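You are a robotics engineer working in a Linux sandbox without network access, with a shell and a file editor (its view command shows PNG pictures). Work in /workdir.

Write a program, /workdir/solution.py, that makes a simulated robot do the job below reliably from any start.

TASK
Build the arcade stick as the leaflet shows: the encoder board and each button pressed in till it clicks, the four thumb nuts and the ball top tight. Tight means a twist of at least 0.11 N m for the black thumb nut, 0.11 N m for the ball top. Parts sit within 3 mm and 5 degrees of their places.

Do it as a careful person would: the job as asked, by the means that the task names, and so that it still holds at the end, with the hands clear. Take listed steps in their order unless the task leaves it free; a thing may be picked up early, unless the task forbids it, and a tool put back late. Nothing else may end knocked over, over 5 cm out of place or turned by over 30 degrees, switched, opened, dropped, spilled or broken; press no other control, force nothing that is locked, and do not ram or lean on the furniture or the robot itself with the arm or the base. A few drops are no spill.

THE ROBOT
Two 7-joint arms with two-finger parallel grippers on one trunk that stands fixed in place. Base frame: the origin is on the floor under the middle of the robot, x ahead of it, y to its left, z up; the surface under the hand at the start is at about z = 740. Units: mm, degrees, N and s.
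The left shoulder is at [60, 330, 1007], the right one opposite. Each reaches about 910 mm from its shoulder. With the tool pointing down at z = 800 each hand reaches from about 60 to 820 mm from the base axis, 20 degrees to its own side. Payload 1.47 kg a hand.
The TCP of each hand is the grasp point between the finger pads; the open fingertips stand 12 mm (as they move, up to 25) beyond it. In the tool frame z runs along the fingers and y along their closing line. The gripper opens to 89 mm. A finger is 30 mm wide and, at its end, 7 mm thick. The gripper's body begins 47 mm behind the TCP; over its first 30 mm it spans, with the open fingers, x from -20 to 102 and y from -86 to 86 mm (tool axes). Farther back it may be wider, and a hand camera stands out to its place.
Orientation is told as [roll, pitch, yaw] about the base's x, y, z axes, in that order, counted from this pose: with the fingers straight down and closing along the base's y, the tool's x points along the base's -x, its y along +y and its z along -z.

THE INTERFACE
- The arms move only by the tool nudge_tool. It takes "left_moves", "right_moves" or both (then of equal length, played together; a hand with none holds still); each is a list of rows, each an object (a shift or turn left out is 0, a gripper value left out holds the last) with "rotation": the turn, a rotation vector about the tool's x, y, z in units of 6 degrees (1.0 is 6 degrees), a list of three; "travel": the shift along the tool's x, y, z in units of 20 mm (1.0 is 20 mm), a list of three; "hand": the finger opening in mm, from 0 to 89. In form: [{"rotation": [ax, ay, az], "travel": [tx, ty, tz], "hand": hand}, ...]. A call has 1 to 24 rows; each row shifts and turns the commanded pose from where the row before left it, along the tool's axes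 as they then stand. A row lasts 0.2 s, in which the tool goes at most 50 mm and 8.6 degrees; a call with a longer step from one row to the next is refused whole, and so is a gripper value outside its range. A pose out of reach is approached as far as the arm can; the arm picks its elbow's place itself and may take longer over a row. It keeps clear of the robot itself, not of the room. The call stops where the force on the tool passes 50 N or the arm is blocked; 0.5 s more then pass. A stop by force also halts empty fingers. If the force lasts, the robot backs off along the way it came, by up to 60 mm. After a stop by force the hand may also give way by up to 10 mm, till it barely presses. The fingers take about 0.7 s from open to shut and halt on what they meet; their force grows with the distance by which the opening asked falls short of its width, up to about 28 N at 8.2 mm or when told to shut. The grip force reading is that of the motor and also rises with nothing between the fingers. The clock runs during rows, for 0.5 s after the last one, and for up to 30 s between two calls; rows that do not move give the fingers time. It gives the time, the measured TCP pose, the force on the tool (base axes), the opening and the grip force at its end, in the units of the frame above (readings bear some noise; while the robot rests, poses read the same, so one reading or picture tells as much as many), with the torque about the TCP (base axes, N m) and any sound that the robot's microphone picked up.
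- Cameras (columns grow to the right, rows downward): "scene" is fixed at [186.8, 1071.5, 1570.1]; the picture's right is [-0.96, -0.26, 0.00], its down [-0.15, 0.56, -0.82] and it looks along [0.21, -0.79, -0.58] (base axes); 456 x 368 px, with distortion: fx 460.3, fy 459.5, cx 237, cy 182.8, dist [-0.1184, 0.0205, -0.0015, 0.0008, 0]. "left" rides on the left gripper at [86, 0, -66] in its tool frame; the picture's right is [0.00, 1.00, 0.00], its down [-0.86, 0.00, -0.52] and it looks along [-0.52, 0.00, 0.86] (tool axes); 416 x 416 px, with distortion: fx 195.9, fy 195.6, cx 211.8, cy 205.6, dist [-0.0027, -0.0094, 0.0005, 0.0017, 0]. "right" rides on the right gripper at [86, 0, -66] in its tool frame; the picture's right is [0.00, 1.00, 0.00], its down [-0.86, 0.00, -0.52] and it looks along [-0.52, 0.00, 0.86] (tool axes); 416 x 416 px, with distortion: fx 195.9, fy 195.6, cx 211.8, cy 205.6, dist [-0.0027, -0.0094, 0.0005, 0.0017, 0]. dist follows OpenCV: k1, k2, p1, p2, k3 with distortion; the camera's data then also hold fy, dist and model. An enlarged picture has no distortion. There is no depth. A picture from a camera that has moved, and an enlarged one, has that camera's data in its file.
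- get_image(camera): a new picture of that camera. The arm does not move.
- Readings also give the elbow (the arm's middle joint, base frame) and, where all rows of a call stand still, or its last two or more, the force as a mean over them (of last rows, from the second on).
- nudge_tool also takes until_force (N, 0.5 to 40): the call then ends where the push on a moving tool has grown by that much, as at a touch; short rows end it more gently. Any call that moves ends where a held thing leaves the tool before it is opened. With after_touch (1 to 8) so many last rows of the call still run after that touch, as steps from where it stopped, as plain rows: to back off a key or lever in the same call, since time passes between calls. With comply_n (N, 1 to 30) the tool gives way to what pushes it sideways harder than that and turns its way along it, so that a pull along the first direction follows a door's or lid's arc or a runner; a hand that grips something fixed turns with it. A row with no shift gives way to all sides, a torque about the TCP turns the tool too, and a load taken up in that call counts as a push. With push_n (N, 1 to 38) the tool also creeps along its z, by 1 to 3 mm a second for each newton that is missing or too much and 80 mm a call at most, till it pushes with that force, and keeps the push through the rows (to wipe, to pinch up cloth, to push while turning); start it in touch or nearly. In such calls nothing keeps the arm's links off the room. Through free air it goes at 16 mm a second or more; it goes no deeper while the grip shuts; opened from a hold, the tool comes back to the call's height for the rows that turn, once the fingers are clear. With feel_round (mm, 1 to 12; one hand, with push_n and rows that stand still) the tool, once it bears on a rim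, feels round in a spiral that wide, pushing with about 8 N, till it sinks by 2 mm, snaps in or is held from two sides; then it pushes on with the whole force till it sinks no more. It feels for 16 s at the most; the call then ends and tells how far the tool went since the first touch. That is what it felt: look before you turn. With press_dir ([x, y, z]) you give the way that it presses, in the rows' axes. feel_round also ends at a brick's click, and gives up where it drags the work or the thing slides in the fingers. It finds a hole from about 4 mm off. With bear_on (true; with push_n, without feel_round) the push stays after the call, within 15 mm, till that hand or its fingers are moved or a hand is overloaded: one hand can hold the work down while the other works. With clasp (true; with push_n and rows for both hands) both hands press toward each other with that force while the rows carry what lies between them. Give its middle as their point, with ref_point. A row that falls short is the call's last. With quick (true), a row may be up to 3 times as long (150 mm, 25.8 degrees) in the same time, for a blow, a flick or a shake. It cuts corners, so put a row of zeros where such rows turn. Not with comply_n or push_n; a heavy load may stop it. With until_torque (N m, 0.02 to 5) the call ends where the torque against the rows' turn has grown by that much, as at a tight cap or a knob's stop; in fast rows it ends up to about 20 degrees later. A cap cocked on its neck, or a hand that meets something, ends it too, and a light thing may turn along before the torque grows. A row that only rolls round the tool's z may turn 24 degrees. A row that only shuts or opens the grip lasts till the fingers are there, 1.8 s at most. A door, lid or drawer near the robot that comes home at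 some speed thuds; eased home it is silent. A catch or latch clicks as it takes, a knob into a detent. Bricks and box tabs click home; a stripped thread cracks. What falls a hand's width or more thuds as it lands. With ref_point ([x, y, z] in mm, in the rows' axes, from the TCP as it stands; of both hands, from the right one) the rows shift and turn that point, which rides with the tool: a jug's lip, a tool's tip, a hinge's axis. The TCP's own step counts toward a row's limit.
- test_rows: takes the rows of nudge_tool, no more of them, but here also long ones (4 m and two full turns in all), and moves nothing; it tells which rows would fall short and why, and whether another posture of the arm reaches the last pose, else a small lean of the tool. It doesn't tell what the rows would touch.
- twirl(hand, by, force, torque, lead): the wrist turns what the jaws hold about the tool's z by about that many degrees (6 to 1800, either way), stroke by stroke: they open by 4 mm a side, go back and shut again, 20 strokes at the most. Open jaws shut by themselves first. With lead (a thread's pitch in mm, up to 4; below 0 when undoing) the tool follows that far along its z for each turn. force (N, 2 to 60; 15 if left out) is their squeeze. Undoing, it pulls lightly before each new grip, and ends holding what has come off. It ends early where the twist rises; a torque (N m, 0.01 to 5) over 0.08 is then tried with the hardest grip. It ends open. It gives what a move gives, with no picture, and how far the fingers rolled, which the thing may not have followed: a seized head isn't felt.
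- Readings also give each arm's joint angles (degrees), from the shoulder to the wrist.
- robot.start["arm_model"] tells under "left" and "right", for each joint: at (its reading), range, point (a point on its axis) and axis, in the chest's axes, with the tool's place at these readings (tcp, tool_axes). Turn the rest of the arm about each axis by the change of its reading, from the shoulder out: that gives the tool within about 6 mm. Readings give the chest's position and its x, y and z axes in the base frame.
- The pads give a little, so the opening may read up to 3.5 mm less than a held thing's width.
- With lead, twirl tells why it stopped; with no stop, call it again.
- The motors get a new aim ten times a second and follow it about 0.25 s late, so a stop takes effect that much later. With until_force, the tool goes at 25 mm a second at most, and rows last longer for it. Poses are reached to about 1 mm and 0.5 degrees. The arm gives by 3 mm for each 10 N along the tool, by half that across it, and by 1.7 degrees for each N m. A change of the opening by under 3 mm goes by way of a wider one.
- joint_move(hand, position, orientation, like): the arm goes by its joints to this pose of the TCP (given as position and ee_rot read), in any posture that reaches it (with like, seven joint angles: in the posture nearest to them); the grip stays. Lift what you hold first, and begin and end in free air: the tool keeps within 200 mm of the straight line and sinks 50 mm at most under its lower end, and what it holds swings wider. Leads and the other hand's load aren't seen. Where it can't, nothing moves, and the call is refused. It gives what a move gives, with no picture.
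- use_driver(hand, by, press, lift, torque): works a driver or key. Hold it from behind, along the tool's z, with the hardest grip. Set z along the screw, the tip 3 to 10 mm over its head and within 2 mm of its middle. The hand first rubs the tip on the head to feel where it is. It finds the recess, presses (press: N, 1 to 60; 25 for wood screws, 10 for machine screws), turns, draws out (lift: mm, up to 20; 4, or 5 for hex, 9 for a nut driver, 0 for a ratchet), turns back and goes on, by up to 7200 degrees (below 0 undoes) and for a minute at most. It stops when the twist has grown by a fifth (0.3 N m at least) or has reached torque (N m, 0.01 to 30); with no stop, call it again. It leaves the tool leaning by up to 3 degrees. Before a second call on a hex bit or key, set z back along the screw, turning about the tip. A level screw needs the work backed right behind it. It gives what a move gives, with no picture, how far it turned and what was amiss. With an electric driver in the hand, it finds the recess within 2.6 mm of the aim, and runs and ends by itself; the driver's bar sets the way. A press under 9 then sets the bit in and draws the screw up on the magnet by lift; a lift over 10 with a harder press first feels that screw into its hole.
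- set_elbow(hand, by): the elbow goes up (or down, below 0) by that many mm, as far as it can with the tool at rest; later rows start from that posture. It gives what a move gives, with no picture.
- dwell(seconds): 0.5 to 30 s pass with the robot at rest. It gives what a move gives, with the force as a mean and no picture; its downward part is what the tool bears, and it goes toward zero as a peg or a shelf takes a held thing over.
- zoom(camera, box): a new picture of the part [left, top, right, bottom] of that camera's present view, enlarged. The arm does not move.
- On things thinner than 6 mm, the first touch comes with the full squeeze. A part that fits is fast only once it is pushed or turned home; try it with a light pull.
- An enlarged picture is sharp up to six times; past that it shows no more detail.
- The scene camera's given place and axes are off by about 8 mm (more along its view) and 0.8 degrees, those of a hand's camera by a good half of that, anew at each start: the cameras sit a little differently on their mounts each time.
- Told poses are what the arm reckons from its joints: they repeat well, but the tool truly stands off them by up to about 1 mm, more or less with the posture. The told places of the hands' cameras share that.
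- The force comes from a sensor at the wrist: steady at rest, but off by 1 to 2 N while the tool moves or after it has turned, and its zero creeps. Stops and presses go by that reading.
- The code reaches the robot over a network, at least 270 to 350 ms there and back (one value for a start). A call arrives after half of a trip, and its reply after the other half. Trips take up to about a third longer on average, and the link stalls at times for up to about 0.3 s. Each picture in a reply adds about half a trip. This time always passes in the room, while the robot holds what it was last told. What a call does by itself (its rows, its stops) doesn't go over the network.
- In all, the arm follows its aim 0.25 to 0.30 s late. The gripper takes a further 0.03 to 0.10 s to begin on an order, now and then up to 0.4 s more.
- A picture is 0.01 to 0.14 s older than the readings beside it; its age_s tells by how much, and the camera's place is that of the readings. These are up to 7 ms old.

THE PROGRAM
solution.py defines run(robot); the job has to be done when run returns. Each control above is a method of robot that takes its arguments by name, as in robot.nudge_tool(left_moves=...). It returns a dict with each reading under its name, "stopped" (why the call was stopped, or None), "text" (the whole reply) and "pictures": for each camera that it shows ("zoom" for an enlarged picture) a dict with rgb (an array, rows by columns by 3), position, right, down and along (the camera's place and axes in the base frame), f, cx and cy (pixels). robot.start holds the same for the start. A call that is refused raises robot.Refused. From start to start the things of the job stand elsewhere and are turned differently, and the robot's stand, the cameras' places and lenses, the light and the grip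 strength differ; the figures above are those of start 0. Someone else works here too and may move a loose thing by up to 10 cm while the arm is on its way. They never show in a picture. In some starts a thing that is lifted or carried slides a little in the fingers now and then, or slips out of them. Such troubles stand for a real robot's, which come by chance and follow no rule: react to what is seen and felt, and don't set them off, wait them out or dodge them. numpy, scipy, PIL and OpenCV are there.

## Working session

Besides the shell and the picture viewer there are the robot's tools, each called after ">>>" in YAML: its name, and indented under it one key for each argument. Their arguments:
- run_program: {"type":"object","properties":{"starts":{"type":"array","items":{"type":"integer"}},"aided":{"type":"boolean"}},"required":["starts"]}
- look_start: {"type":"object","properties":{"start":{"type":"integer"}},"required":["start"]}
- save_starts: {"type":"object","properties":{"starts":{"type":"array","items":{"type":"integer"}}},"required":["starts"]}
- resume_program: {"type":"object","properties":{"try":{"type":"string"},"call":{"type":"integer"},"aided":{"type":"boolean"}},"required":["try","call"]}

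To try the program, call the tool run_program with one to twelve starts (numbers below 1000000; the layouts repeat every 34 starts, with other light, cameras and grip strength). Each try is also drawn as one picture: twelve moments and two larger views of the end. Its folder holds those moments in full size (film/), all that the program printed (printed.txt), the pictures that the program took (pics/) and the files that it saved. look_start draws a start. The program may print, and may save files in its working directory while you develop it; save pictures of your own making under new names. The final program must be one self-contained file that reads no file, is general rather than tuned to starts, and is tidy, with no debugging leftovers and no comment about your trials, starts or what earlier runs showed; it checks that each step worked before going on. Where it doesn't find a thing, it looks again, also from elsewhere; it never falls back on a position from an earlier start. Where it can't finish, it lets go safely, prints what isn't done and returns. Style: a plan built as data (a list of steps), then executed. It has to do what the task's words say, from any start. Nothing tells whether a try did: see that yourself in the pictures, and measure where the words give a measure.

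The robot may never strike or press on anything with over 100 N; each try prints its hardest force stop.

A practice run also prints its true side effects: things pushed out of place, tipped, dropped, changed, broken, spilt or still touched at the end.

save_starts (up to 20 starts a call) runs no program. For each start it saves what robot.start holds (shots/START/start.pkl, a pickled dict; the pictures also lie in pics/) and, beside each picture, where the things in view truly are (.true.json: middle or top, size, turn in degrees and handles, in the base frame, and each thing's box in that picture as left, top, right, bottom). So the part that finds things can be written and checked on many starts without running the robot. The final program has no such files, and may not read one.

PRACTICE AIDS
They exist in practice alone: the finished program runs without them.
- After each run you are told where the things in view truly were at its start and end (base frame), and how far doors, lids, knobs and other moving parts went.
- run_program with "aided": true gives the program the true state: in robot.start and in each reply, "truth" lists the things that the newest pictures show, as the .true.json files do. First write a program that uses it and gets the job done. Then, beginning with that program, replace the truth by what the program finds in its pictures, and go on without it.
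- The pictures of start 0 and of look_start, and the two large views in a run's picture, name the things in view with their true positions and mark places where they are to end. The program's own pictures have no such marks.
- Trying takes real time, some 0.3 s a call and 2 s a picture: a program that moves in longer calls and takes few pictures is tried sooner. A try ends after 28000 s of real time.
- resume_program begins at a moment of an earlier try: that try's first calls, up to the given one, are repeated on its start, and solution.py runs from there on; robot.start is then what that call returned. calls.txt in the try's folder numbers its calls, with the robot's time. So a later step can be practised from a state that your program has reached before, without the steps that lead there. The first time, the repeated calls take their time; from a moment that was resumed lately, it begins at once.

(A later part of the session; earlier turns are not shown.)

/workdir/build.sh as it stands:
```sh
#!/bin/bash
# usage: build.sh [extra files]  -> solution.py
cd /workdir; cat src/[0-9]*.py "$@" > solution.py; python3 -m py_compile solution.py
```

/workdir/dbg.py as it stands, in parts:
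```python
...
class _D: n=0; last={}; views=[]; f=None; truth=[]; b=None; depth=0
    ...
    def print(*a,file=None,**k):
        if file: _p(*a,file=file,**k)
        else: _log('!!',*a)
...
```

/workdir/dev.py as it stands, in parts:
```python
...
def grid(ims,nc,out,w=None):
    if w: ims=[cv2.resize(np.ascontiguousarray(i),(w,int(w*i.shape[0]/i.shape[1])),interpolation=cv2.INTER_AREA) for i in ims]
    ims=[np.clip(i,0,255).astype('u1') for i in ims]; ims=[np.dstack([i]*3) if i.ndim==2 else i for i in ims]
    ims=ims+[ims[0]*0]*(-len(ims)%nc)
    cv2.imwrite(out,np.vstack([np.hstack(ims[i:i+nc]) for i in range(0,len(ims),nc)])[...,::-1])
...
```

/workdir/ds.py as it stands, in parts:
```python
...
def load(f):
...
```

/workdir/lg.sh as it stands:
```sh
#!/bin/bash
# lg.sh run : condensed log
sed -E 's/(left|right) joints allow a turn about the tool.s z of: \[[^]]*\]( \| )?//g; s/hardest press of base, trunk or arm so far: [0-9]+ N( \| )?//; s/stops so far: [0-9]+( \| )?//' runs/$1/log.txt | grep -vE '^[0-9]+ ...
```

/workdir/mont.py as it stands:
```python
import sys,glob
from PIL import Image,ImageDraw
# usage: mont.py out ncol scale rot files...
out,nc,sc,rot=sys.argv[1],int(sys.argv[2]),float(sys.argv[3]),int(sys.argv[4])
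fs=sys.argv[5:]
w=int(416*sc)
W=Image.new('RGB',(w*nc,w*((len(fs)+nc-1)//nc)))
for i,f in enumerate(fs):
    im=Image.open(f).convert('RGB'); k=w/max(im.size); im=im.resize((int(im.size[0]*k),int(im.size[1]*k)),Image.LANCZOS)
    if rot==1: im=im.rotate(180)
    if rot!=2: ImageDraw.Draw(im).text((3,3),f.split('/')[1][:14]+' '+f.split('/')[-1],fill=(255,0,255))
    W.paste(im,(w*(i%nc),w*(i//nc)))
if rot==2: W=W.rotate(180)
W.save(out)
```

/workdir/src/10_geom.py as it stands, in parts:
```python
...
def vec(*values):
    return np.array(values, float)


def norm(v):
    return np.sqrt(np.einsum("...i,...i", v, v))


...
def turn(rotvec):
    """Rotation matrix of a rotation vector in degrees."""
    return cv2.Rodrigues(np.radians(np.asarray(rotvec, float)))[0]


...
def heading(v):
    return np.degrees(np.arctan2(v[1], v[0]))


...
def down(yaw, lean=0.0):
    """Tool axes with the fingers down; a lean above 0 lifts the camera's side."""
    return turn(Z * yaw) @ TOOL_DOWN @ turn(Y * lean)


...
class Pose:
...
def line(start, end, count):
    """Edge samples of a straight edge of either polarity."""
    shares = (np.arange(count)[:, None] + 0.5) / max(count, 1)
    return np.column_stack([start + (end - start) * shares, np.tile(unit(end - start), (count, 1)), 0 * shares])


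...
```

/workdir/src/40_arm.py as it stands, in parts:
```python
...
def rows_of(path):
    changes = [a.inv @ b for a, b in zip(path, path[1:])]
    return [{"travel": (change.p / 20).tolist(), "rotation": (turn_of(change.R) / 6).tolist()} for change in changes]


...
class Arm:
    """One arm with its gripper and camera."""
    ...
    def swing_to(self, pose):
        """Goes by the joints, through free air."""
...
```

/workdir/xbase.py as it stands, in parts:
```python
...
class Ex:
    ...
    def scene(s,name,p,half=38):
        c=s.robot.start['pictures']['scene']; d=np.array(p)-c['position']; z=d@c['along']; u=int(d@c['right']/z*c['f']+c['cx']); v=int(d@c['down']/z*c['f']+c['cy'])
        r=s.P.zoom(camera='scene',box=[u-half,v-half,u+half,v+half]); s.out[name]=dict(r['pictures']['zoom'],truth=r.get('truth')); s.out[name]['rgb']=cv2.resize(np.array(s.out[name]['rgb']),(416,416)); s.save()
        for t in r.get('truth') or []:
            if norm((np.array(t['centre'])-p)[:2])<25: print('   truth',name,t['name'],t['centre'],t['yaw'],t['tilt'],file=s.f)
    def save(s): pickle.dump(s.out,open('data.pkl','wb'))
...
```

View /workdir/runs/017_start17/film.png

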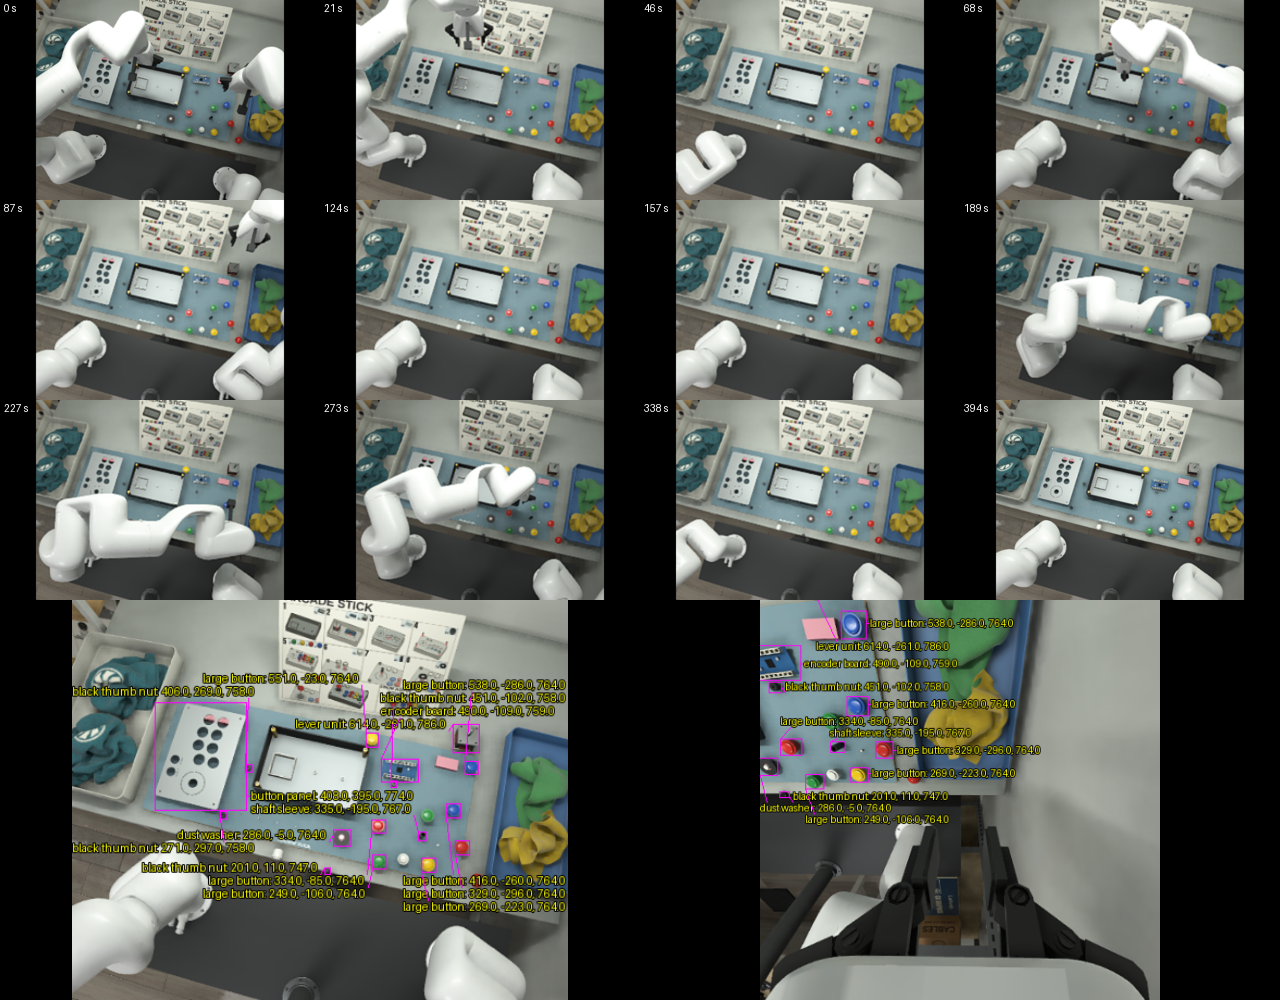

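```bash
cd /workdir; ls runs/017_start17 runs/017_start17/film | head -50; ls runs/017_start17/pics | head; cat runs/017_start17/pics/000_scene.json; cat start0/pics/000_scene.json; sed -n 38,46p runs/017_start17/calls.txt | cut -c1-300; cat xbase.py | head -70; ls shots | wc -l
```

```text
runs/017_start17:
calls.txt
film
film.png
log.txt
pics
printed.txt
solution.py
states.pkl
views.pkl

runs/017_start17/film:
00_0s.png
01_21s.png
02_46s.png
03_68s.png
04_87s.png
05_124s.png
06_157s.png
07_189s.png
08_227s.png
09_273s.png
10_338s.png
11_394s.png
000_left.json
000_left.png
000_right.json
000_right.png
000_scene.json
000_scene.png
004_zoom.json
004_zoom.png
005_zoom.json
005_zoom.png
{"position": [140.4, -25.2, 1806.8], "right": [0.2427, -0.9701, 0.0], "down": [-0.9449, -0.2363, -0.2266], "along": [0.2198, 0.055, -0.974], "f": 392.9, "cx": 237.0, "cy": 182.8, "fy": 392.2, "dist": [-0.1184, 0.0205, -0.0015, 0.0008, 0], "model": "radial", "age_s": 0.046}{"position": [186.8, 1071.5, 1570.1], "right": [-0.9649, -0.2625, 0.0], "down": [-0.1519, 0.5584, -0.8156], "along": [0.2141, -0.7869, -0.5787], "f": 460.3, "cx": 237.0, "cy": 182.8, "fy": 459.5, "dist": [-0.1184, 0.0205, -0.0015, 0.0008, 0], "model": "radial", "age_s": 0.033}38 82.5 s nudge_tool
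39 84.2 s nudge_tool
40 87.1 s nudge_tool
41 87.5 s zoom
42 101.9 s nudge_tool
43 103.3 s nudge_tool
44 105.0 s nudge_tool
45 108.2 s joint_move
46 110.4 s nudge_tool

import pickle
class Ex:
    def __init__(s,robot):
        pics=robot.start.setdefault('pictures',{})
        for k in('left','right'): pics.setdefault(k,dict(rgb=np.zeros((416,416,3)),f=195.9,cx=211.8,cy=205.6))
        pics.setdefault('scene',dict(position=vec(186.8,1071.5,1570.1),right=vec(-.965,-.26,0),down=vec(-.15,.56,-.82),along=vec(.21,-.79,-.58),f=460,cx=237,cy=183))
        s.robot=robot; s.out={}; s.f=open('log.txt','w'); s.L,s.R=Arm(robot,'left'),Arm(robot,'right'); s.n=0
        class P:
            def __getattr__(_,k):
                if k in('start','Refused'): return getattr(robot,k)
                def f(**kw):
                    s.last=getattr(robot,k)(**kw); s.n+=1; return s.last
                return f
        s.P=s.L.robot=s.R.robot=P()
    def log(s,a,tag):
        extra=[l for l in a.text.split('\n') if l.strip() and not l.startswith(('left_','right_','chest','time_s','left joints','right joints'))]
        print(s.n,s.last.get('time_s'),tag,a.pose.p.round(1),'F',a.force.round(1),'T',a.torque.round(2),'w',a.opening,' | '.join(extra).replace('; the commanded pose now lies on the row\'s line, as far along as the tool got','').replace('the force on the tool changed by as much as was asked','UF'),file=s.f,flush=True)
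    def shot(s,a,name,*args):
        v=a.look(*(args or (a.pose(Z*25),120))); s.out[name]=dict(s.last['pictures']['zoom'],arm=a.name,tcp=(a.pose.p,a.pose.R),opening=a.opening,truth=s.last.get('truth')); s.save(); return v
    def scene(s,name,p,half=38):
        c=s.robot.start['pictures']['scene']; d=np.array(p)-c['position']; z=d@c['along']; u=int(d@c['right']/z*c['f']+c['cx']); v=int(d@c['down']/z*c['f']+c['cy'])
        r=s.P.zoom(camera='scene',box=[u-half,v-half,u+half,v+half]); s.out[name]=dict(r['pictures']['zoom'],truth=r.get('truth')); s.out[name]['rgb']=cv2.resize(np.array(s.out[name]['rgb']),(416,416)); s.save()
        for t in r.get('truth') or []:
            if norm((np.array(t['centre'])-p)[:2])<25: print('   truth',name,t['name'],t['centre'],t['yaw'],t['tilt'],file=s.f)
    def save(s): pickle.dump(s.out,open('data.pkl','wb'))
    def park(s,a): a.swing_to(Pose(vec(380,a.side*470,1040),down(180)))
    def over(s,a,pose,z=960): a.swing_to(Pose(vec(*pose.p[:2],z),pose.R))
    def up(s,a,z=960): a.move(Pose(vec(*a.aim.p[:2],z),a.aim.R))
    def pick(s,a,name,tip,yaw,w,extra=14):
        g=Pose(vec(*tip)+Z*fingertip(w),down(yaw)); a.grip(w+extra); s.over(a,g); a.move(g+Z*25); a.move(g,step=5,until_force=5); s.log(a,name+' down')
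        a.grip(0); s.log(a,'gripped'); a.move(g+Z*25,step=8); s.up(a); s.log(a,'lifted'); return g
40
```

```bash
cd /workdir; python3 - <<'E'
import json,glob,os
from PIL import Image
ims=[]
for s in sorted(os.listdir('shots'),key=int):
    j=json.load(open(glob.glob(f'shots/{s}/pics/*scene.json')[0])); print(s,j['position'],end='; ')
ss=[0,1,2,3,4,5,6,7,8,9,10,11]
M=Image.new('RGB',(456*4,368*3))
for i,s in enumerate(ss): M.paste(Image.open(glob.glob(f'shots/{s}/pics/*scene.png')[0]).resize((456,368)),(456*(i%4),368*(i//4)))
M.save('my/scenes.png')
E
```

```text
0 [186.8, 1071.5, 1570.1]; 1 [76.9, 697.9, 1482.1]; 2 [-17.9, 1058.1, 1563.6]; 3 [269.9, 739.4, 1445.5]; 4 [165.6, -47.1, 1840.3]; 5 [147.3, 756.3, 1579.6]; 6 [-92.1, 823.7, 1269.3]; 7 [4.1, 718.4, 1488.4]; 8 [80.7, -92.3, 1792.9]; 9 [155.8, 765.2, 1432.8]; 10 [121.8, -445.1, 1654.0]; 11 [217.6, -23.2, 1870.9]; 12 [71.7, 714.6, 1511.9]; 13 [215.6, 761.4, 1587.6]; 14 [173.6, -51.0, 1892.9]; 15 [1.2, 687.3, 1438.4]; 16 [40.8, 714.9, 1458.1]; 17 [140.4, -25.2, 1806.8]; 18 [171.6, -138.5, 1763.9]; 19 [89.6, 831.4, 1370.7]; 20 [83.3, 761.5, 1367.2]; 21 [14.6, 804.8, 1445.4]; 22 [183.6, -70.5, 1821.9]; 23 [-4.4, -364.1, 1674.0]; 24 [342.9, 796.2, 1462.4]; 25 [384.2, 793.5, 1402.7]; 26 [213.3, 794.8, 1427.5]; 27 [47.0, 754.0, 1272.1]; 28 [62.4, 848.7, 1405.4]; 29 [119.9, 42.7, 1847.7]; 30 [-10.0, 70.4, 2185.3]; 31 [177.8, 827.2, 1273.8]; 32 [-3.2, 809.9, 1402.3]; 33 [23.7, 761.7, 1436.7]; 34 [327.7, 664.7, 1560.9]; 35 [-3.0, 684.1, 1385.6]; 36 [290.7, 842.7, 1379.7]; 37 [156.1, 678.0, 1470.7]; 68 [246.9, 724.4, 1469.6]; 69 [167.2, 798.7, 1413.4]; 
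```

View /workdir/my/scenes.png

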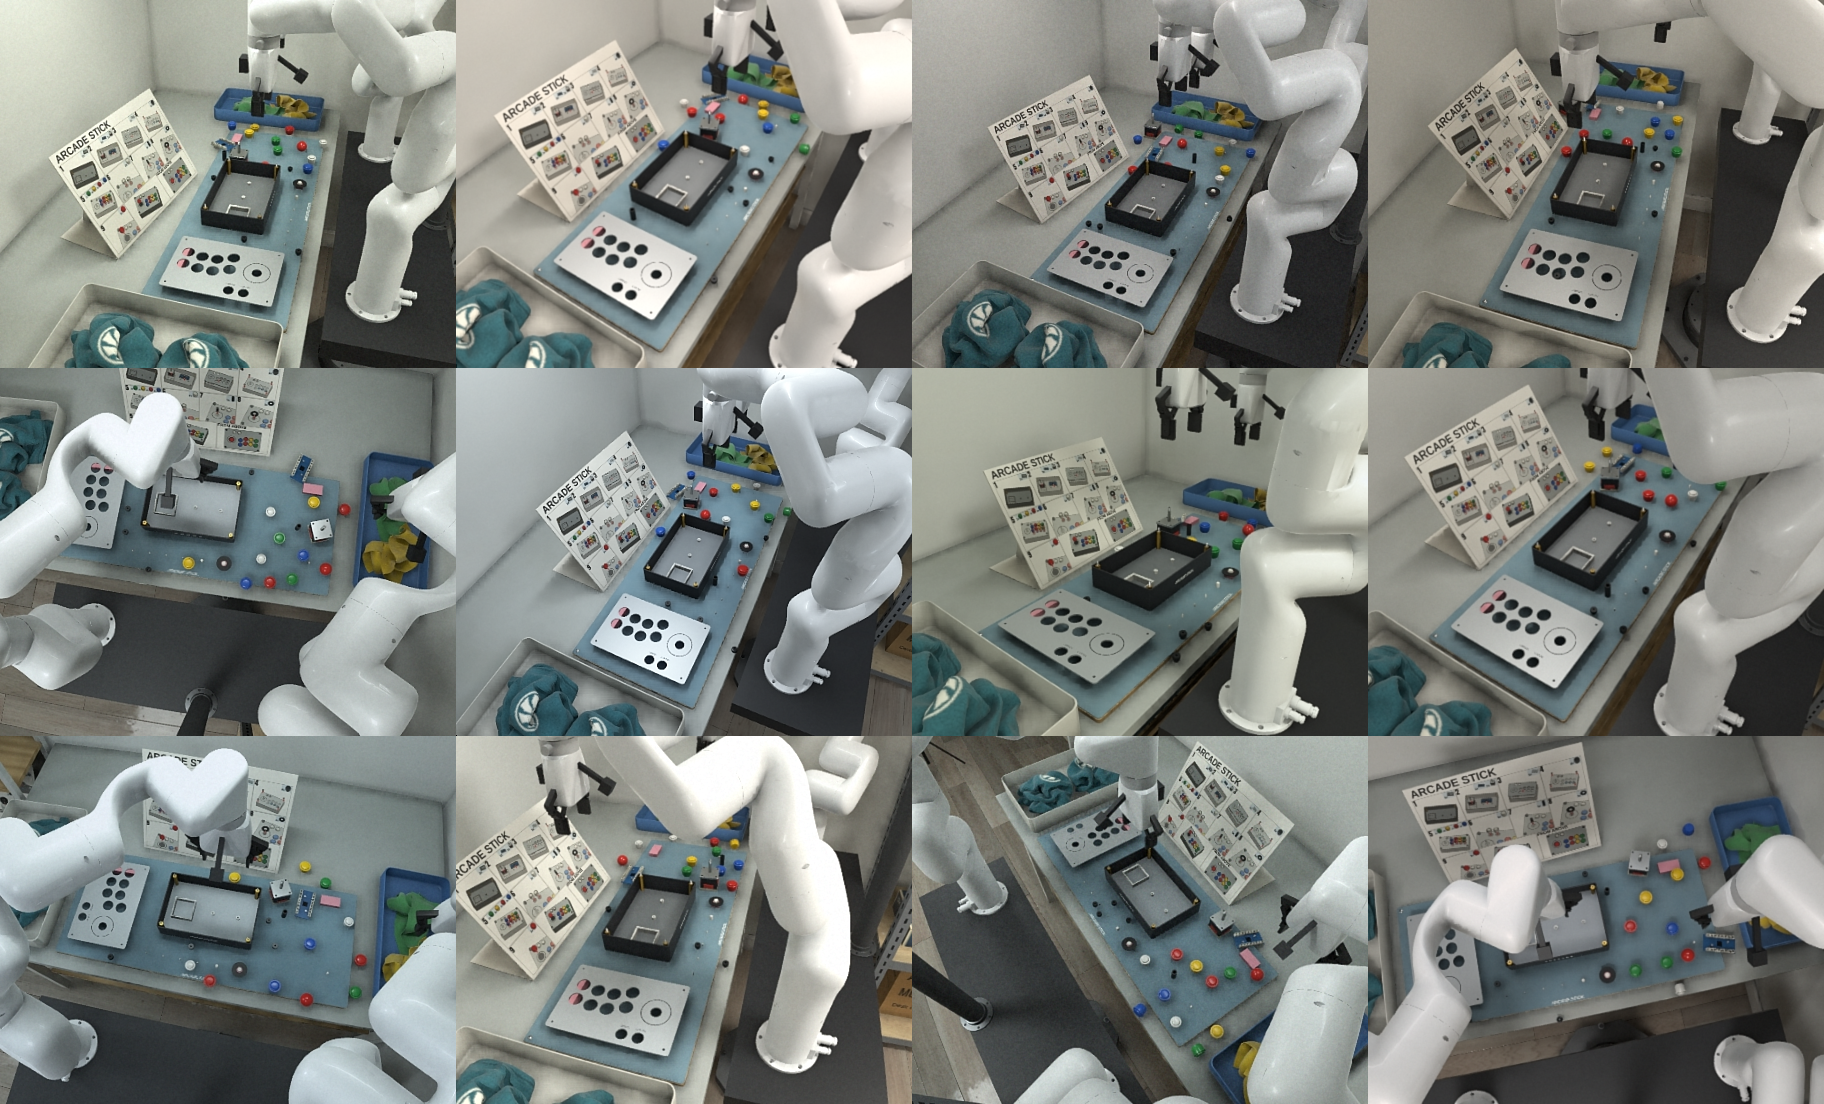

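```bash
cd /workdir; export OMP_NUM_THREADS=1 OPENBLAS_NUM_THREADS=1; cat > /tmp/a.py <<'E'
import json,glob,numpy as np,cv2
from PIL import Image
def hit(s,uv,z):
    j=json.load(open(glob.glob(f'shots/{s}/pics/*scene.json')[0]))
    print(Image.open(glob.glob(f'shots/{s}/pics/*scene.png')[0]).size)
    K=np.array([[j['f'],0,j['cx']],[0,j['fy'],j['cy']],[0,0,1]])
    x,y=cv2.undistortPoints(np.array([[uv]],float),K,np.array(j['dist'],float))[0,0]
    d=np.array(j['right'])*x+np.array(j['down'])*y+j['along']; p=np.array(j['position'])
    return (p+d*(z-p[2])/d[2]).round()
print(hit(4,(198,332),740),hit(10,(63,280),740))
E
python3 /tmp/a.py; cat dev.py; python3 mont.py my/m.png 3 1 0 runs/017_start17/film/03_68s.png runs/017_start17/film/04_87s.png shots/30/pics/*scene.png shots/23/pics/*scene.png shots/24/pics/*scene.png shots/25/pics/*scene.png
```

```text
(456, 368)
(456, 368)
[-69.  25. 740.] [-132.    8.  740.]
import glob,pickle,sys
for _f in sorted(glob.glob('/workdir/src/[0-9]*.py')): exec(compile(open(_f).read(),_f,'exec'))
def rot(e): return Rotation.from_euler('xyz',e,degrees=True).as_matrix()@TOOL_DOWN
def campose(p):
    u,_,vt=np.linalg.svd(np.array([p['right'],p['down'],p['along']]).T); return Pose(np.array(p['position']),u@vt)
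def grid(ims,nc,out,w=None):
    if w: ims=[cv2.resize(np.ascontiguousarray(i),(w,int(w*i.shape[0]/i.shape[1])),interpolation=cv2.INTER_AREA) for i in ims]
    ims=[np.clip(i,0,255).astype('u1') for i in ims]; ims=[np.dstack([i]*3) if i.ndim==2 else i for i in ims]
    ims=ims+[ims[0]*0]*(-len(ims)%nc)
    cv2.imwrite(out,np.vstack([np.hstack(ims[i:i+nc]) for i in range(0,len(ims),nc)])[...,::-1])
def draw(view,pts,k=2,col=(255,0,255),im=None):
    if im is None: im=cv2.resize(np.clip(view.rgb,0,255).astype('u1'),None,fx=k,fy=k,interpolation=cv2.INTER_CUBIC)
    for u,v in view.project(np.asarray(pts)[:,:3]):
        if abs(u)<2e3 and abs(v)<2e3: cv2.circle(im,(int(((u+.5)*k-.5)*16),int(((v+.5)*k-.5)*16)),14,col,-1,cv2.LINE_AA,4)
    return im
np.set_printoptions(precision=2,suppress=True,linewidth=170)
```

View /workdir/my/m.png

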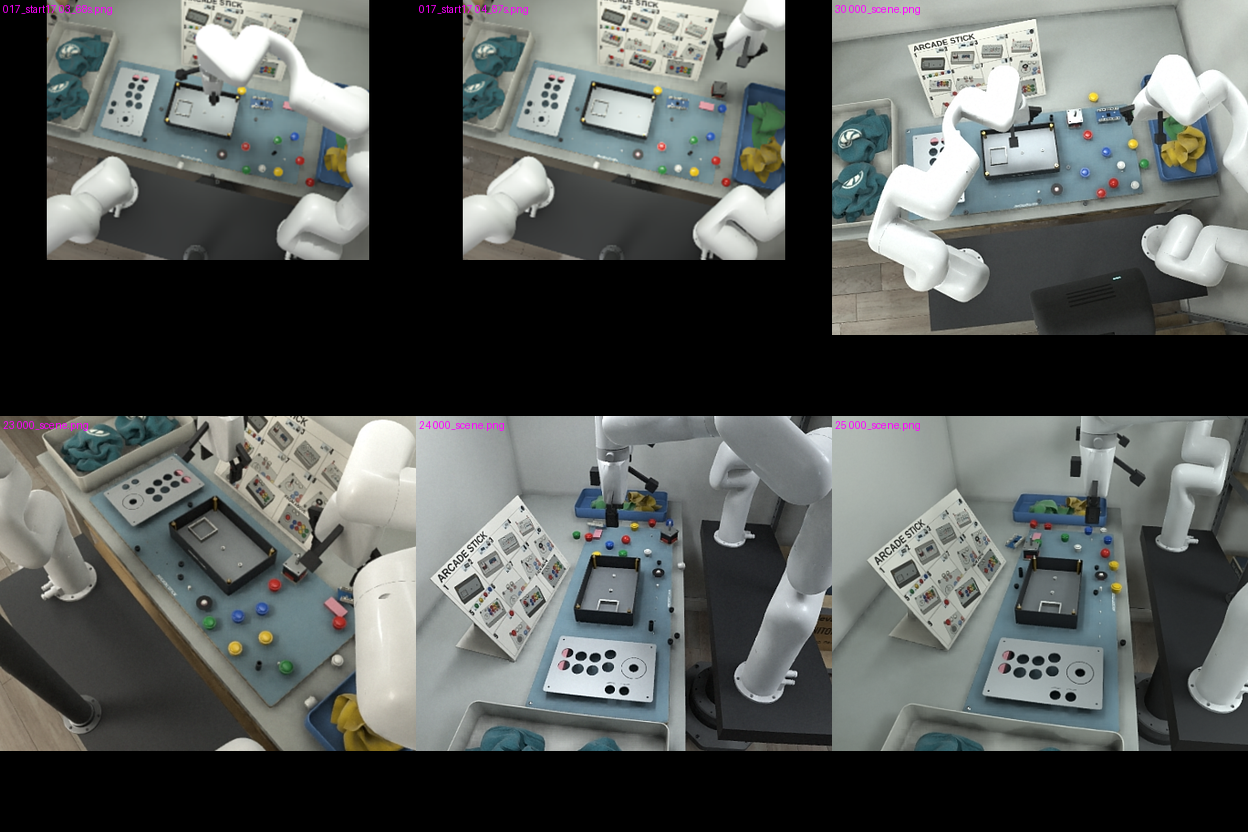

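```bash
cd /workdir; export OMP_NUM_THREADS=1 OPENBLAS_NUM_THREADS=1
cat > x_self.py <<'E'

def run(robot):
    f=open('log.txt','w'); np.set_printoptions(suppress=True)
    L,R=Arm(robot,'left'),Arm(robot,'right')
    def test(a,poses):
        try: t=robot.test_rows(**{f"{a.name}_moves":rows_of([a.aim]+poses)})['text']
        except robot.Refused as e: return 'REFUSED '+str(e)
        return t
    for P,M in ((L,R),(R,L)):
        s=P.side
        M.swing_to(Pose(vec(400,-s*450,1100),down(180)))
        for k,(b,r,z) in enumerate(((53 if s>0 else 25,336,1107),(30,380,1250),(5,350,1330),(80 if s>0 else 45,320,1200),(15,520,1200))):
            try: P.swing_to(Pose(vec(*(P.chain.shoulder+turn(Z*s*b)@X*r)[:2],z),down(180+s*b)))
            except Trouble as e: print('park',b,r,z,e,file=f); continue
            print('PARK',P.name,b,r,z,P.joints,file=f)
            if k==0: M.swing_to(Pose(vec(330,s*60,950),down(180)))
            for z in (760,930):
                out=[]
                for bb in (-70,-45,-25,-5,15):
                    rs=np.arange(284,100,-8)
                    t=test(M,[Pose(vec(*(P.chain.shoulder+turn(Z*s*bb)@X*q)[:2],z),down(180)) for q in rs])
                    if k==0 and bb==-5: print(t,file=f)
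                    m=re.search(r'rows? (\d+)[^;()]*other arm',t); out.append((bb,int(rs[int(m.group(1))-1]) if m else t[:60]))
                print(z,out,file=f,flush=True)
        for z in (760,860,950):
            for lean in (0,20):
                for yaw in (180,90,20):
                    rs=np.arange(340,110,-10)
                    t=test(M,[Pose(vec(*(M.chain.shoulder+turn(Z*s*30)@X*q)[:2],z),turn(Z*s*30)@turn(Y*lean)@down(yaw)) for q in rs])
                    print('own',M.name,z,lean,yaw,t[:230].replace('\n',' '),file=f,flush=True)
        M.swing_to(Pose(vec(400,-s*450,1100),down(180)))
E
./build.sh x_self.py
cat > /tmp/a.py <<'E'
from dev import *
import json
for s in range(34):
    T=json.load(open(glob.glob(f'shots/{s}/pics/*scene.true.json')[0]))
    T=T['things'] if isinstance(T,dict) else T
    if s==0: print(T[0])
    for t in T:
        c=np.array(t.get('centre',t.get('middle')))
        for sy in (330,-330):
            d=c[:2]-[60,sy]
            if norm(d)<235: print(s,t['name'],c,round(norm(d)),round(heading(d)),t.get('tilt'))
E
python3 /tmp/a.py 2>&1 || PYTHONSTARTUP= python3 -c "exec(open('/tmp/a.py').read())"
```

```text
{'name': 'lever unit', 'centre': [490.0, -123.0, 797.0], 'size': [52.0, 52.0, 92.0], 'yaw': 179.0, 'tilt': 0, 'foot_top_z': [751.0, 843.0], 'box': [229, 140, 249, 161]}
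0 black thumb nut [248. 231. 758.] 212 -28 0
1 black thumb nut [279. 277. 747.] 225 -14 0
1 large button [ 261. -229.  755.] 225 27 82
2 large button [ 243. -266.  764.] 194 19 0
4 black thumb nut [239. 200. 758.] 221 -36 0
5 black thumb nut [203. 333. 747.] 143 1 180
5 large button [ 208. -229.  755.] 179 34 82
6 black thumb nut [228. 200. 747.] 212 -38 0
6 black thumb nut [227. 318. 747.] 167 -4 0
6 black thumb nut [247. 266. 758.] 198 -19 0
6 large button [ 264. -292.  764.] 208 11 0
7 black thumb nut [243. 245. 758.] 202 -25 0
7 large button [ 247. -331.  764.] 187 0 0
9 large button [ 254. -250.  764.] 210 22 0
10 large button [ 260. -225.  755.] 226 28 82
13 black thumb nut [245. 409. 758.] 201 23 0
13 large button [ 254. -241.  764.] 213 25 0
14 black thumb nut [205. 228. 747.] 177 -35 180
17 black thumb nut [271. 297. 758.] 214 -9 0
17 large button [ 269. -223.  764.] 235 27 0
18 large button [ 259. -247.  764.] 216 23 0
19 large button [ 254. -323.  755.] 194 2 82
20 black thumb nut [269. 327. 758.] 209 -1 0
21 black thumb nut [222. 304. 748.] 164 -9 90
21 black thumb nut [253. 242. 758.] 212 -25 0
21 large button [ 251. -243.  764.] 210 24 0
22 shaft sleeve [256. 272. 767.] 204 -16 0
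22 black thumb nut [268. 397. 758.] 219 18 0
23 black thumb nut [250. 298. 758.] 193 -10 0
26 black thumb nut [203. 314. 748.] 144 -6 92
28 black thumb nut [223. 312. 747.] 164 -6 0
28 large button [249. 211. 764.] 223 -32 0
29 black thumb nut [205. 231. 747.] 176 -34 180
30 black thumb nut [244. 312. 758.] 185 -6 0
32 black thumb nut [226. 291. 747.] 171 -13 0
32 black thumb nut [257. 217. 758.] 227 -30 0
32 large button [ 274. -291.  764.] 218 10 0
33 black thumb nut [228. 333. 747.] 168 1 0
33 large button [ 221. -237.  755.] 186 30 82
```

>>> run_program:
  starts: [21]
  aided: true

```text
start 21: the program ran to its end; ended at 87 s after 152 calls; force stops 2, the hardest at 50 N; side effects: none; picture: runs/018_start21/film.png
truly, at the start (base frame, mm): lever unit middle [524.0, -122.0, 797.0], turned 10.0 degrees; button panel middle [408.0, 395.0, 774.0], turned 0.0 degrees; shaft sleeve middle [369.0, -50.0, 767.0], turned -28.0 degrees; dust washer middle [286.0, -5.0, 764.0], turned -90.0 degrees; encoder board middle [342.0, -220.0, 759.0], turned -24.0 degrees; black thumb nut middle [222.0, 304.0, 748.0], turned -86.0 degrees; black thumb nut middle [253.0, 242.0, 758.0], turned -49.0 degrees; black thumb nut middle [343.0, -135.0, 758.0], turned 38.0 degrees; black thumb nut middle [223.0, 57.0, 747.0], turned -54.0 degrees; large button middle [452.0, -67.0, 764.0], turned -86.0 degrees; large button middle [391.0, -95.0, 764.0], turned -101.0 degrees; large button middle [621.0, -268.0, 753.0], turned 104.0 degrees; large button middle [383.0, -328.0, 753.0], turned -15.0 degrees; large button middle [251.0, -243.0, 764.0], turned -17.0 degrees; large button middle [560.0, -27.0, 764.0], turned -10.0 degrees; large button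 middle [614.0, -181.0, 753.0], turned -126.0 degrees
truly, at the end (base frame, mm): lever unit middle [524.0, -122.0, 797.0], turned 10.0 degrees; button panel middle [408.0, 395.0, 774.0], turned 0.0 degrees; shaft sleeve middle [369.0, -50.0, 767.0], turned -28.0 degrees; dust washer middle [286.0, -5.0, 764.0], turned -90.0 degrees; encoder board middle [342.0, -220.0, 759.0], turned -24.0 degrees; black thumb nut middle [222.0, 304.0, 748.0], turned -86.0 degrees; black thumb nut middle [253.0, 242.0, 758.0], turned -49.0 degrees; black thumb nut middle [343.0, -135.0, 758.0], turned 38.0 degrees; black thumb nut middle [223.0, 57.0, 747.0], turned -54.0 degrees; large button middle [452.0, -67.0, 764.0], turned -86.0 degrees; large button middle [391.0, -95.0, 764.0], turned -101.0 degrees; large button middle [621.0, -268.0, 753.0], turned 104.0 degrees; large button middle [383.0, -328.0, 753.0], turned -15.0 degrees; large button middle [251.0, -243.0, 764.0], turned -17.0 degrees; large button middle [560.0, -27.0, 764.0], turned -10.0 degrees; large button middle [614.0, -181.0, 753.0], turned -126.0 degrees
```

```bash
cd /workdir; cut -c1-420 runs/018_start21/log.txt; grep -n joint_move runs/018_start21/calls.txt | tr '\n' ';'
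```

```text
PARK left 53 336 1107 [-53.7 -26.8   0.3 119.4   0.4  87.5  -0.3]
right hand would fall short: row 17, 18, 19, 20, 21, 22, 23 (row 17: the arm would meet the other arm; short by 8.0 mm and 0.0 degrees; no clear posture reaches the last pose from here)
760 [(-70, 156), (-45, 172), (-25, 172), (-5, 156), (15, 'right hand would fall short: row 1, 2, 3, 4, 5, 6, 7, 8, 9, ')]
right hand would fall short: row 16, 17, 18, 19, 20, 21, 22, 23 (row 16: the arm would meet the other arm; short by 10.0 mm and 0.0 degrees; no clear posture reaches the last pose from here)
930 [(-70, 196), (-45, 188), (-25, 188), (-5, 164), (15, 'right hand would fall short: row 1, 2, 3, 4, 5, 6, 7, 8, 9, ')]
PARK left 30 380 1250 [-30.6  -8.5   0.6  78.1  -0.1 110.1   0.1]
760 [(-70, 172), (-45, 164), (-25, 148), (-5, 124), (15, 'right hand would fall short: row 1, 2, 3, 4, 5, 6, 7, 8, 9, ')]
930 [(-70, 212), (-45, 180), (-25, 156), (-5, 140), (15, 'right hand would fall short: row 1, 2, 3, 4, 5, 6, 7, 8, 9, ')]
PARK left 5 350 1330 [-17.6   1.2  13.2  49.3  -0.4 129.5   0.1]
760 [(-70, 172), (-45, 148), (-25, 124), (-5, 'right hand would fall short: row 21, 22, 23 (row 21: the arm'), (15, 'right hand would fall short: row 1, 2, 3, 4, 5, 6, 7, 8, 9, ')]
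930 [(-70, 204), (-45, 180), (-25, 148), (-5, 140), (15, 'right hand would fall short: row 1, 2, 3, 4, 5, 6, 7, 8, 9, ')]
PARK left 80 320 1200 [-76.8 -24.5  -2.1 101.7  -0.9 102.7   1.1]
760 [(-70, 132), (-45, 156), (-25, 172), (-5, 172), (15, 'right hand would fall short: row 1, 2, 3, 4, 5, 6, 7, 8, 9, ')]
930 [(-70, 188), (-45, 188), (-25, 196), (-5, 188), (15, 'right hand would fall short: row 1, 2, 3, 4, 5, 6, 7, 8, 9, ')]
PARK left 15 520 1200 [-14.6  18.1  -0.4  54.3   0.2 107.5  -0.1]
760 [(-70, 172), (-45, 156), (-25, 124), (-5, 'right hand would fall short: row 21, 22, 23 (row 21: the arm'), (15, 'right hand would fall short: row 1, 2, 3, 4, 5, 6, 7, 8, 9, ')]
930 [(-70, 204), (-45, 180), (-25, 164), (-5, 164), (15, 'right hand would fall short: row 1, 2, 3, 4, 5, 6, 7, 8, 9, ')]
own right 760 0 180 right hand would fall short: row 15, 18, 19, 20, 21, 22, 23 (row 15: joint 4 at its end (1 is at the shoulder); short by 8.0 mm and 0.0 degrees; no clear posture reaches the last pose from here; it does with the tool turned by [-7
own right 760 0 90 right hand would fall short: row 15, 18, 19, 20, 21, 22, 23 (row 15: joint 4 at its end (1 is at the shoulder); short by 8.0 mm and 0.0 degrees; no clear posture reaches the last pose from here)
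own right 760 0 20 right hand would fall short: row 15, 16, 17, 18, 19, 20, 21, 22, 23 (row 15: joint 4 at its end (1 is at the shoulder); short by 8.0 mm and 0.0 degrees; no clear posture reaches the last pose from here; it does with the tool turne
own right 760 20 180 right hand would fall short: row 22, 23 (row 22: the arm would meet the robot's body; short by 8.0 mm and 0.0 degrees; no clear posture reaches the last pose from here; it does with the tool turned by [12.0, 7.0, -5.0] degrees abo
own right 760 20 90 right hand would fall short: row 22, 23 (row 22: the arm would meet the robot's body; short by 9.0 mm and 0.0 degrees; no clear posture reaches the last pose from here)
own right 760 20 20 right hand would fall short: row 22, 23 (row 22: the arm would meet the robot's body; short by 5.0 mm and 0.0 degrees; no clear posture reaches the last pose from here; it does with the tool turned by [-11.0, 10.0, 2.0] degrees ab
own right 860 0 180 right hand would fall short: row 23 (row 23: the arm would meet the robot's body; short by 5.0 mm and 0.0 degrees; no clear posture reaches the last pose from here; it does with the tool turned by [-14.0, 4.0, 0.0] degrees about t
own right 860 0 90 right hand would fall short: row 20, 21, 22, 23 (row 20: the arm would meet the robot's body; short by 6.0 mm and 0.0 degrees; no clear posture reaches the last pose from here; it does with the tool turned by [-15.0, 26.0, 0.0] de
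own right 860 0 20 right hand would fall short: row 19, 20, 21, 22, 23 (row 19: the arm would meet the robot's body; short by 10.0 mm and 0.0 degrees; no clear posture reaches the last pose from here; it does with the tool turned by [-23.0, 19.0, 0.
own right 860 20 180 every row is in reach
own right 860 20 90 right hand would fall short: row 23 (row 23: the arm would meet the robot's body; short by 8.0 mm and 0.0 degrees; no clear posture reaches the last pose from here; it does with the tool turned by [-14.0, 4.0, 4.0] degrees about t
own right 860 20 20 right hand would fall short: row 23 (row 23: the arm would meet the robot's body; short by 11.0 mm and 0.0 degrees; no clear posture reaches the last pose from here; it does with the tool turned by [-14.0, -1.0, 5.0] degrees about
own right 950 0 180 every row is in reach
own right 950 0 90 right hand would fall short: row 20, 21, 22, 23 (row 20: the arm would meet the robot's body; short by 8.0 mm and 0.0 degrees; no clear posture reaches the last pose from here; it does with the tool turned by [-29.0, 8.0, 0.0] deg
own right 950 0 20 right hand would fall short: row 19, 20, 21, 22, 23 (row 19: the arm would meet the robot's body; short by 9.0 mm and 0.0 degrees; no clear posture reaches the last pose from here; it does with the tool turned by [-23.0, 19.0, 0.0
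own right 950 20 180 every row is in reach
own right 950 20 90 every row is in reach
own right 950 20 20 every row is in reach
PARK right 25 336 1107 [-24.1 -27.   -0.8 119.6  -0.2  87.3   0.5]
left hand would fall short: row 21, 22, 23 (row 21: the arm would meet the robot's body; short by 8.0 mm and 0.0 degrees; no clear posture reaches the last pose from here; it does with the tool turned by [0.0, 15.0, 0.0] degrees about the base axes)
760 [(-70, 172), (-45, 156), (-25, 132), (-5, 'left hand would fall short: row 21, 22, 23 (row 21: the arm '), (15, 'left hand would fall short: row 1, 2, 3, 4, 5, 6, 7, 8, 9, 1')]
left hand would fall short: row 20, 21, 22, 23 (row 20: the arm would meet the other arm; short by 6.0 mm and 0.0 degrees; no clear posture reaches the last pose from here; it does with the tool turned by [-21.0, 21.0, 0.0] degrees about the base axes)
930 [(-70, 212), (-45, 180), (-25, 148), (-5, 132), (15, 'left hand would fall short: row 1, 2, 3, 4, 5, 6, 7, 8, 9, 1')]
PARK right 30 380 1250 [-25.5  -8.   -3.8  77.5  -0.6 110.6   0.5]
760 [(-70, 172), (-45, 164), (-25, 148), (-5, 124), (15, 'left hand would fall short: row 1, 2, 3, 4, 5, 6, 7, 8, 9, 1')]
930 [(-70, 212), (-45, 180), (-25, 156), (-5, 132), (15, 'left hand would fall short: row 1, 2, 3, 4, 5, 6, 7, 8, 9, 1')]
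PARK right 5 350 1330 [-13.1   1.7   8.4  48.6  -0.4 130.    0.3]
760 [(-70, 172), (-45, 148), (-25, 132), (-5, 132), (15, 'left hand would fall short: row 1, 2, 3, 4, 5, 6, 7, 8, 9, 1')]
930 [(-70, 196), (-45, 172), (-25, 140), (-5, 132), (15, 'left hand would fall short: row 1, 2, 3, 4, 5, 6, 7, 8, 9, 1')]
PARK right 45 320 1200 [-40.4 -27.5   3.3 102.9  -4.7 100.1  -2.2]
760 [(-70, 172), (-45, 172), (-25, 156), (-5, 140), (15, 'left hand would fall short: row 1, 2, 3, 4, 5, 6, 7, 8, 9, 1')]
930 [(-70, 212), (-45, 188), (-25, 172), (-5, 140), (15, 'left hand would fall short: row 1, 2, 3, 4, 5, 6, 7, 8, 9, 1')]
PARK right 15 520 1200 [-39.6 -23.3   4.   98.1  -3.  100.2   0.2]
760 [(-70, 172), (-45, 172), (-25, 156), (-5, 140), (15, 'left hand would fall short: row 1, 2, 3, 4, 5, 6, 7, 8, 9, 1')]
930 [(-70, 212), (-45, 188), (-25, 172), (-5, 140), (15, 'left hand would fall short: row 1, 2, 3, 4, 5, 6, 7, 8, 9, 1')]
own left 760 0 180 left hand would fall short: row 15, 18, 19, 20, 21, 22, 23 (row 15: joint 4 at its end (1 is at the shoulder); short by 9.0 mm and 0.0 degrees; no clear posture reaches the last pose from here; it does with the tool turned by [-4.
own left 760 0 90 left hand would fall short: row 17, 18, 19, 20, 21, 22, 23 (row 17: the arm would meet the robot's body; short by 6.0 mm and 0.0 degrees; no clear posture reaches the last pose from here)
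own left 760 0 20 left hand would fall short: row 15, 16, 17, 18, 19, 20, 21, 22, 23 (row 15: the arm would meet the robot's body; short by 10.0 mm and 0.0 degrees; no clear posture reaches the last pose from here)
own left 760 20 180 left hand would fall short: row 22, 23 (row 22: the arm would meet the robot's body; short by 6.0 mm and 0.0 degrees; no clear posture reaches the last pose from here; it does with the tool turned by [-7.0, -13.0, 0.0] degrees abo
own left 760 20 90 left hand would fall short: row 22, 23 (row 22: the arm would meet the robot's body; short by 9.0 mm and 0.0 degrees; no clear posture reaches the last pose from here)
own left 760 20 20 left hand would fall short: row 22, 23 (row 22: the arm would meet the robot's body; short by 6.0 mm and 0.0 degrees; no clear posture reaches the last pose from here)
own left 860 0 180 left hand would fall short: row 23 (row 23: the arm would meet the robot's body; short by 6.0 mm and 0.0 degrees; no clear posture reaches the last pose from here; it does with the tool turned by [-4.0, 14.0, 0.0] degrees about th
own left 860 0 90 left hand would fall short: row 20, 21, 22, 23 (row 20: the arm would meet the robot's body; short by 8.0 mm and 0.0 degrees; no clear posture reaches the last pose from here; it does with the tool turned by [15.0, 26.0, 0.0] degr
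own left 860 0 20 left hand would fall short: row 20, 21, 22, 23 (row 20: the arm would meet the robot's body; short by 10.0 mm and 0.0 degrees; no clear posture reaches the last pose from here)
own left 860 20 180 every row is in reach
own left 860 20 90 left hand would fall short: row 23 (row 23: the arm would meet the robot's body; short by 8.0 mm and 0.0 degrees; no clear posture reaches the last pose from here; it does with the tool turned by [-3.0, 14.0, 4.0] degrees about th
own left 860 20 20 left hand would fall short: row 23 (row 23: the arm would meet the robot's body; short by 7.0 mm and 0.0 degrees; no clear posture reaches the last pose from here; it does with the tool turned by [-16.0, 24.0, 9.0] degrees about t
own left 950 0 180 every row is in reach
own left 950 0 90 left hand would fall short: row 20, 21, 22, 23 (row 20: the arm would meet the robot's body; short by 10.0 mm and 0.0 degrees; no clear posture reaches the last pose from here; it does with the tool turned by [-8.0, 29.0, 0.0] deg
own left 950 0 20 left hand would fall short: row 19, 20, 21, 22, 23 (row 19: the arm would meet the robot's body; short by 8.0 mm and 0.0 degrees; no clear posture reaches the last pose from here; it does with the tool turned by [5.0, 30.0, 0.0] d
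own left 950 20 180 every row is in reach
own left 950 20 90 left hand would fall short: row 23 (row 23: the arm would meet the robot's body; short by 8.0 mm and 0.0 degrees; no clear posture reaches the last pose from here; it does with the tool turned by [-3.0, 14.0, 4.0] degrees about th
own left 950 20 20 every row is in reach
1:1 4.2 s joint_move;2:2 7.9 s joint_move;3:3 10.4 s joint_move;14:14 16.0 s joint_move;25:25 21.1 s joint_move;36:36 27.4 s joint_move;47:47 33.1 s joint_move;76:76 45.9 s joint_move;77:77 48.1 s joint_move;78:78 49.5 s joint_move;79:79 52.8 s joint_move;90:90 57.9 s joint_move;101:101 63.6 s joint_move;112:112 69.3 s joint_move;123:123 74.5 s joint_move;152:152 87.0 s joint_move;
```

View /workdir/runs/018_start21/film.png

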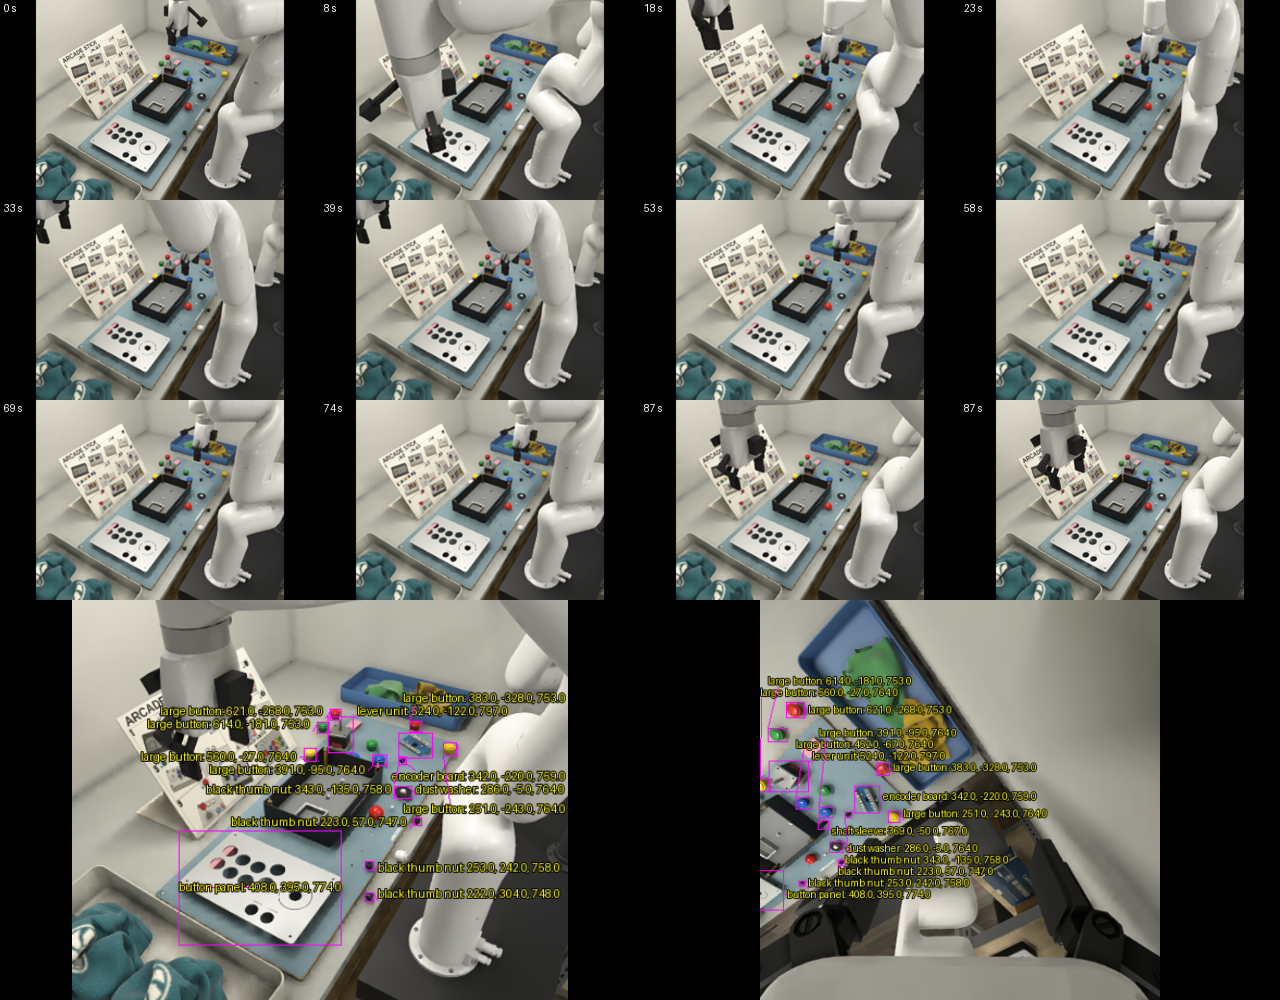

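```bash
cd /workdir; export OMP_NUM_THREADS=1 OPENBLAS_NUM_THREADS=1; cat > /tmp/a.py <<'E'
from dev import *
import json
ims=[]
for s,cam in ((30,'scene'),(17,'scene'),(11,'scene'),(13,'right'),(23,'right'),(21,'right'),(0,'right'),(24,'scene')):
    T=json.load(open(glob.glob(f'shots/{s}/pics/*scene.true.json')[0]))
    c=[np.array(t['centre'])+[25,-290,0] for t in T if 'panel' in t['name']][0]
    j=json.load(open(glob.glob(f'shots/{s}/pics/*{cam}.json')[0])); im=cv2.imread(glob.glob(f'shots/{s}/pics/*{cam}.png')[0])[...,::-1]
    st=pickle.load(open(f'shots/{s}/start.pkl','rb')); print(s,c,st['right_position'],st['right_elbow'],st['left_elbow'])
    xs=np.arange(600,-900,-3.);ys=np.arange(200,-1000,-3.)
    P=np.stack(np.meshgrid(xs+c[0],ys+c[1],[740.],indexing='ij'),-1)[:,:,0]
    L=(P-j['position'])@np.array([j['right'],j['down'],j['along']]).T
    K=np.array([[j['f'],0,j['cx']],[0,j['fy'],j['cy']],[0,0,1]])
    uv=cv2.projectPoints(L.reshape(-1,3),np.zeros(3),np.zeros(3),K,np.array(j['dist'],float))[0].reshape(len(xs),len(ys),2).astype('f4')
    o=cv2.remap(np.ascontiguousarray(im),uv,None,cv2.INTER_LINEAR)
    for y in range(-900,200,100):
        u=int((200-y)/3); cv2.line(o,(u,0),(u,15),(255,0,255)); cv2.putText(o,str(y//100),(u-8,28),0,.4,(255,0,255)); o[::8,u]=(255,0,255)
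    for x in range(-800,600,100):
        v=int((600-x)/3); cv2.putText(o,str(x//100),(0,v+4),0,.4,(255,0,255))
    cv2.putText(o,f'{s} {cam}',(40,60),0,.6,(255,255,0)); ims.append(o)
grid(ims,4,'my/m.png')
E
python3 /tmp/a.py
```

```text
Traceback (most recent call last):
  File "/tmp/a.py", line 6, in <module>
    c=[np.array(t['centre'])+[25,-290,0] for t in T if 'panel' in t['name']][0]
                                                                  ~^^^^^^^^
TypeError: string indices must be integers, not 'str'
```

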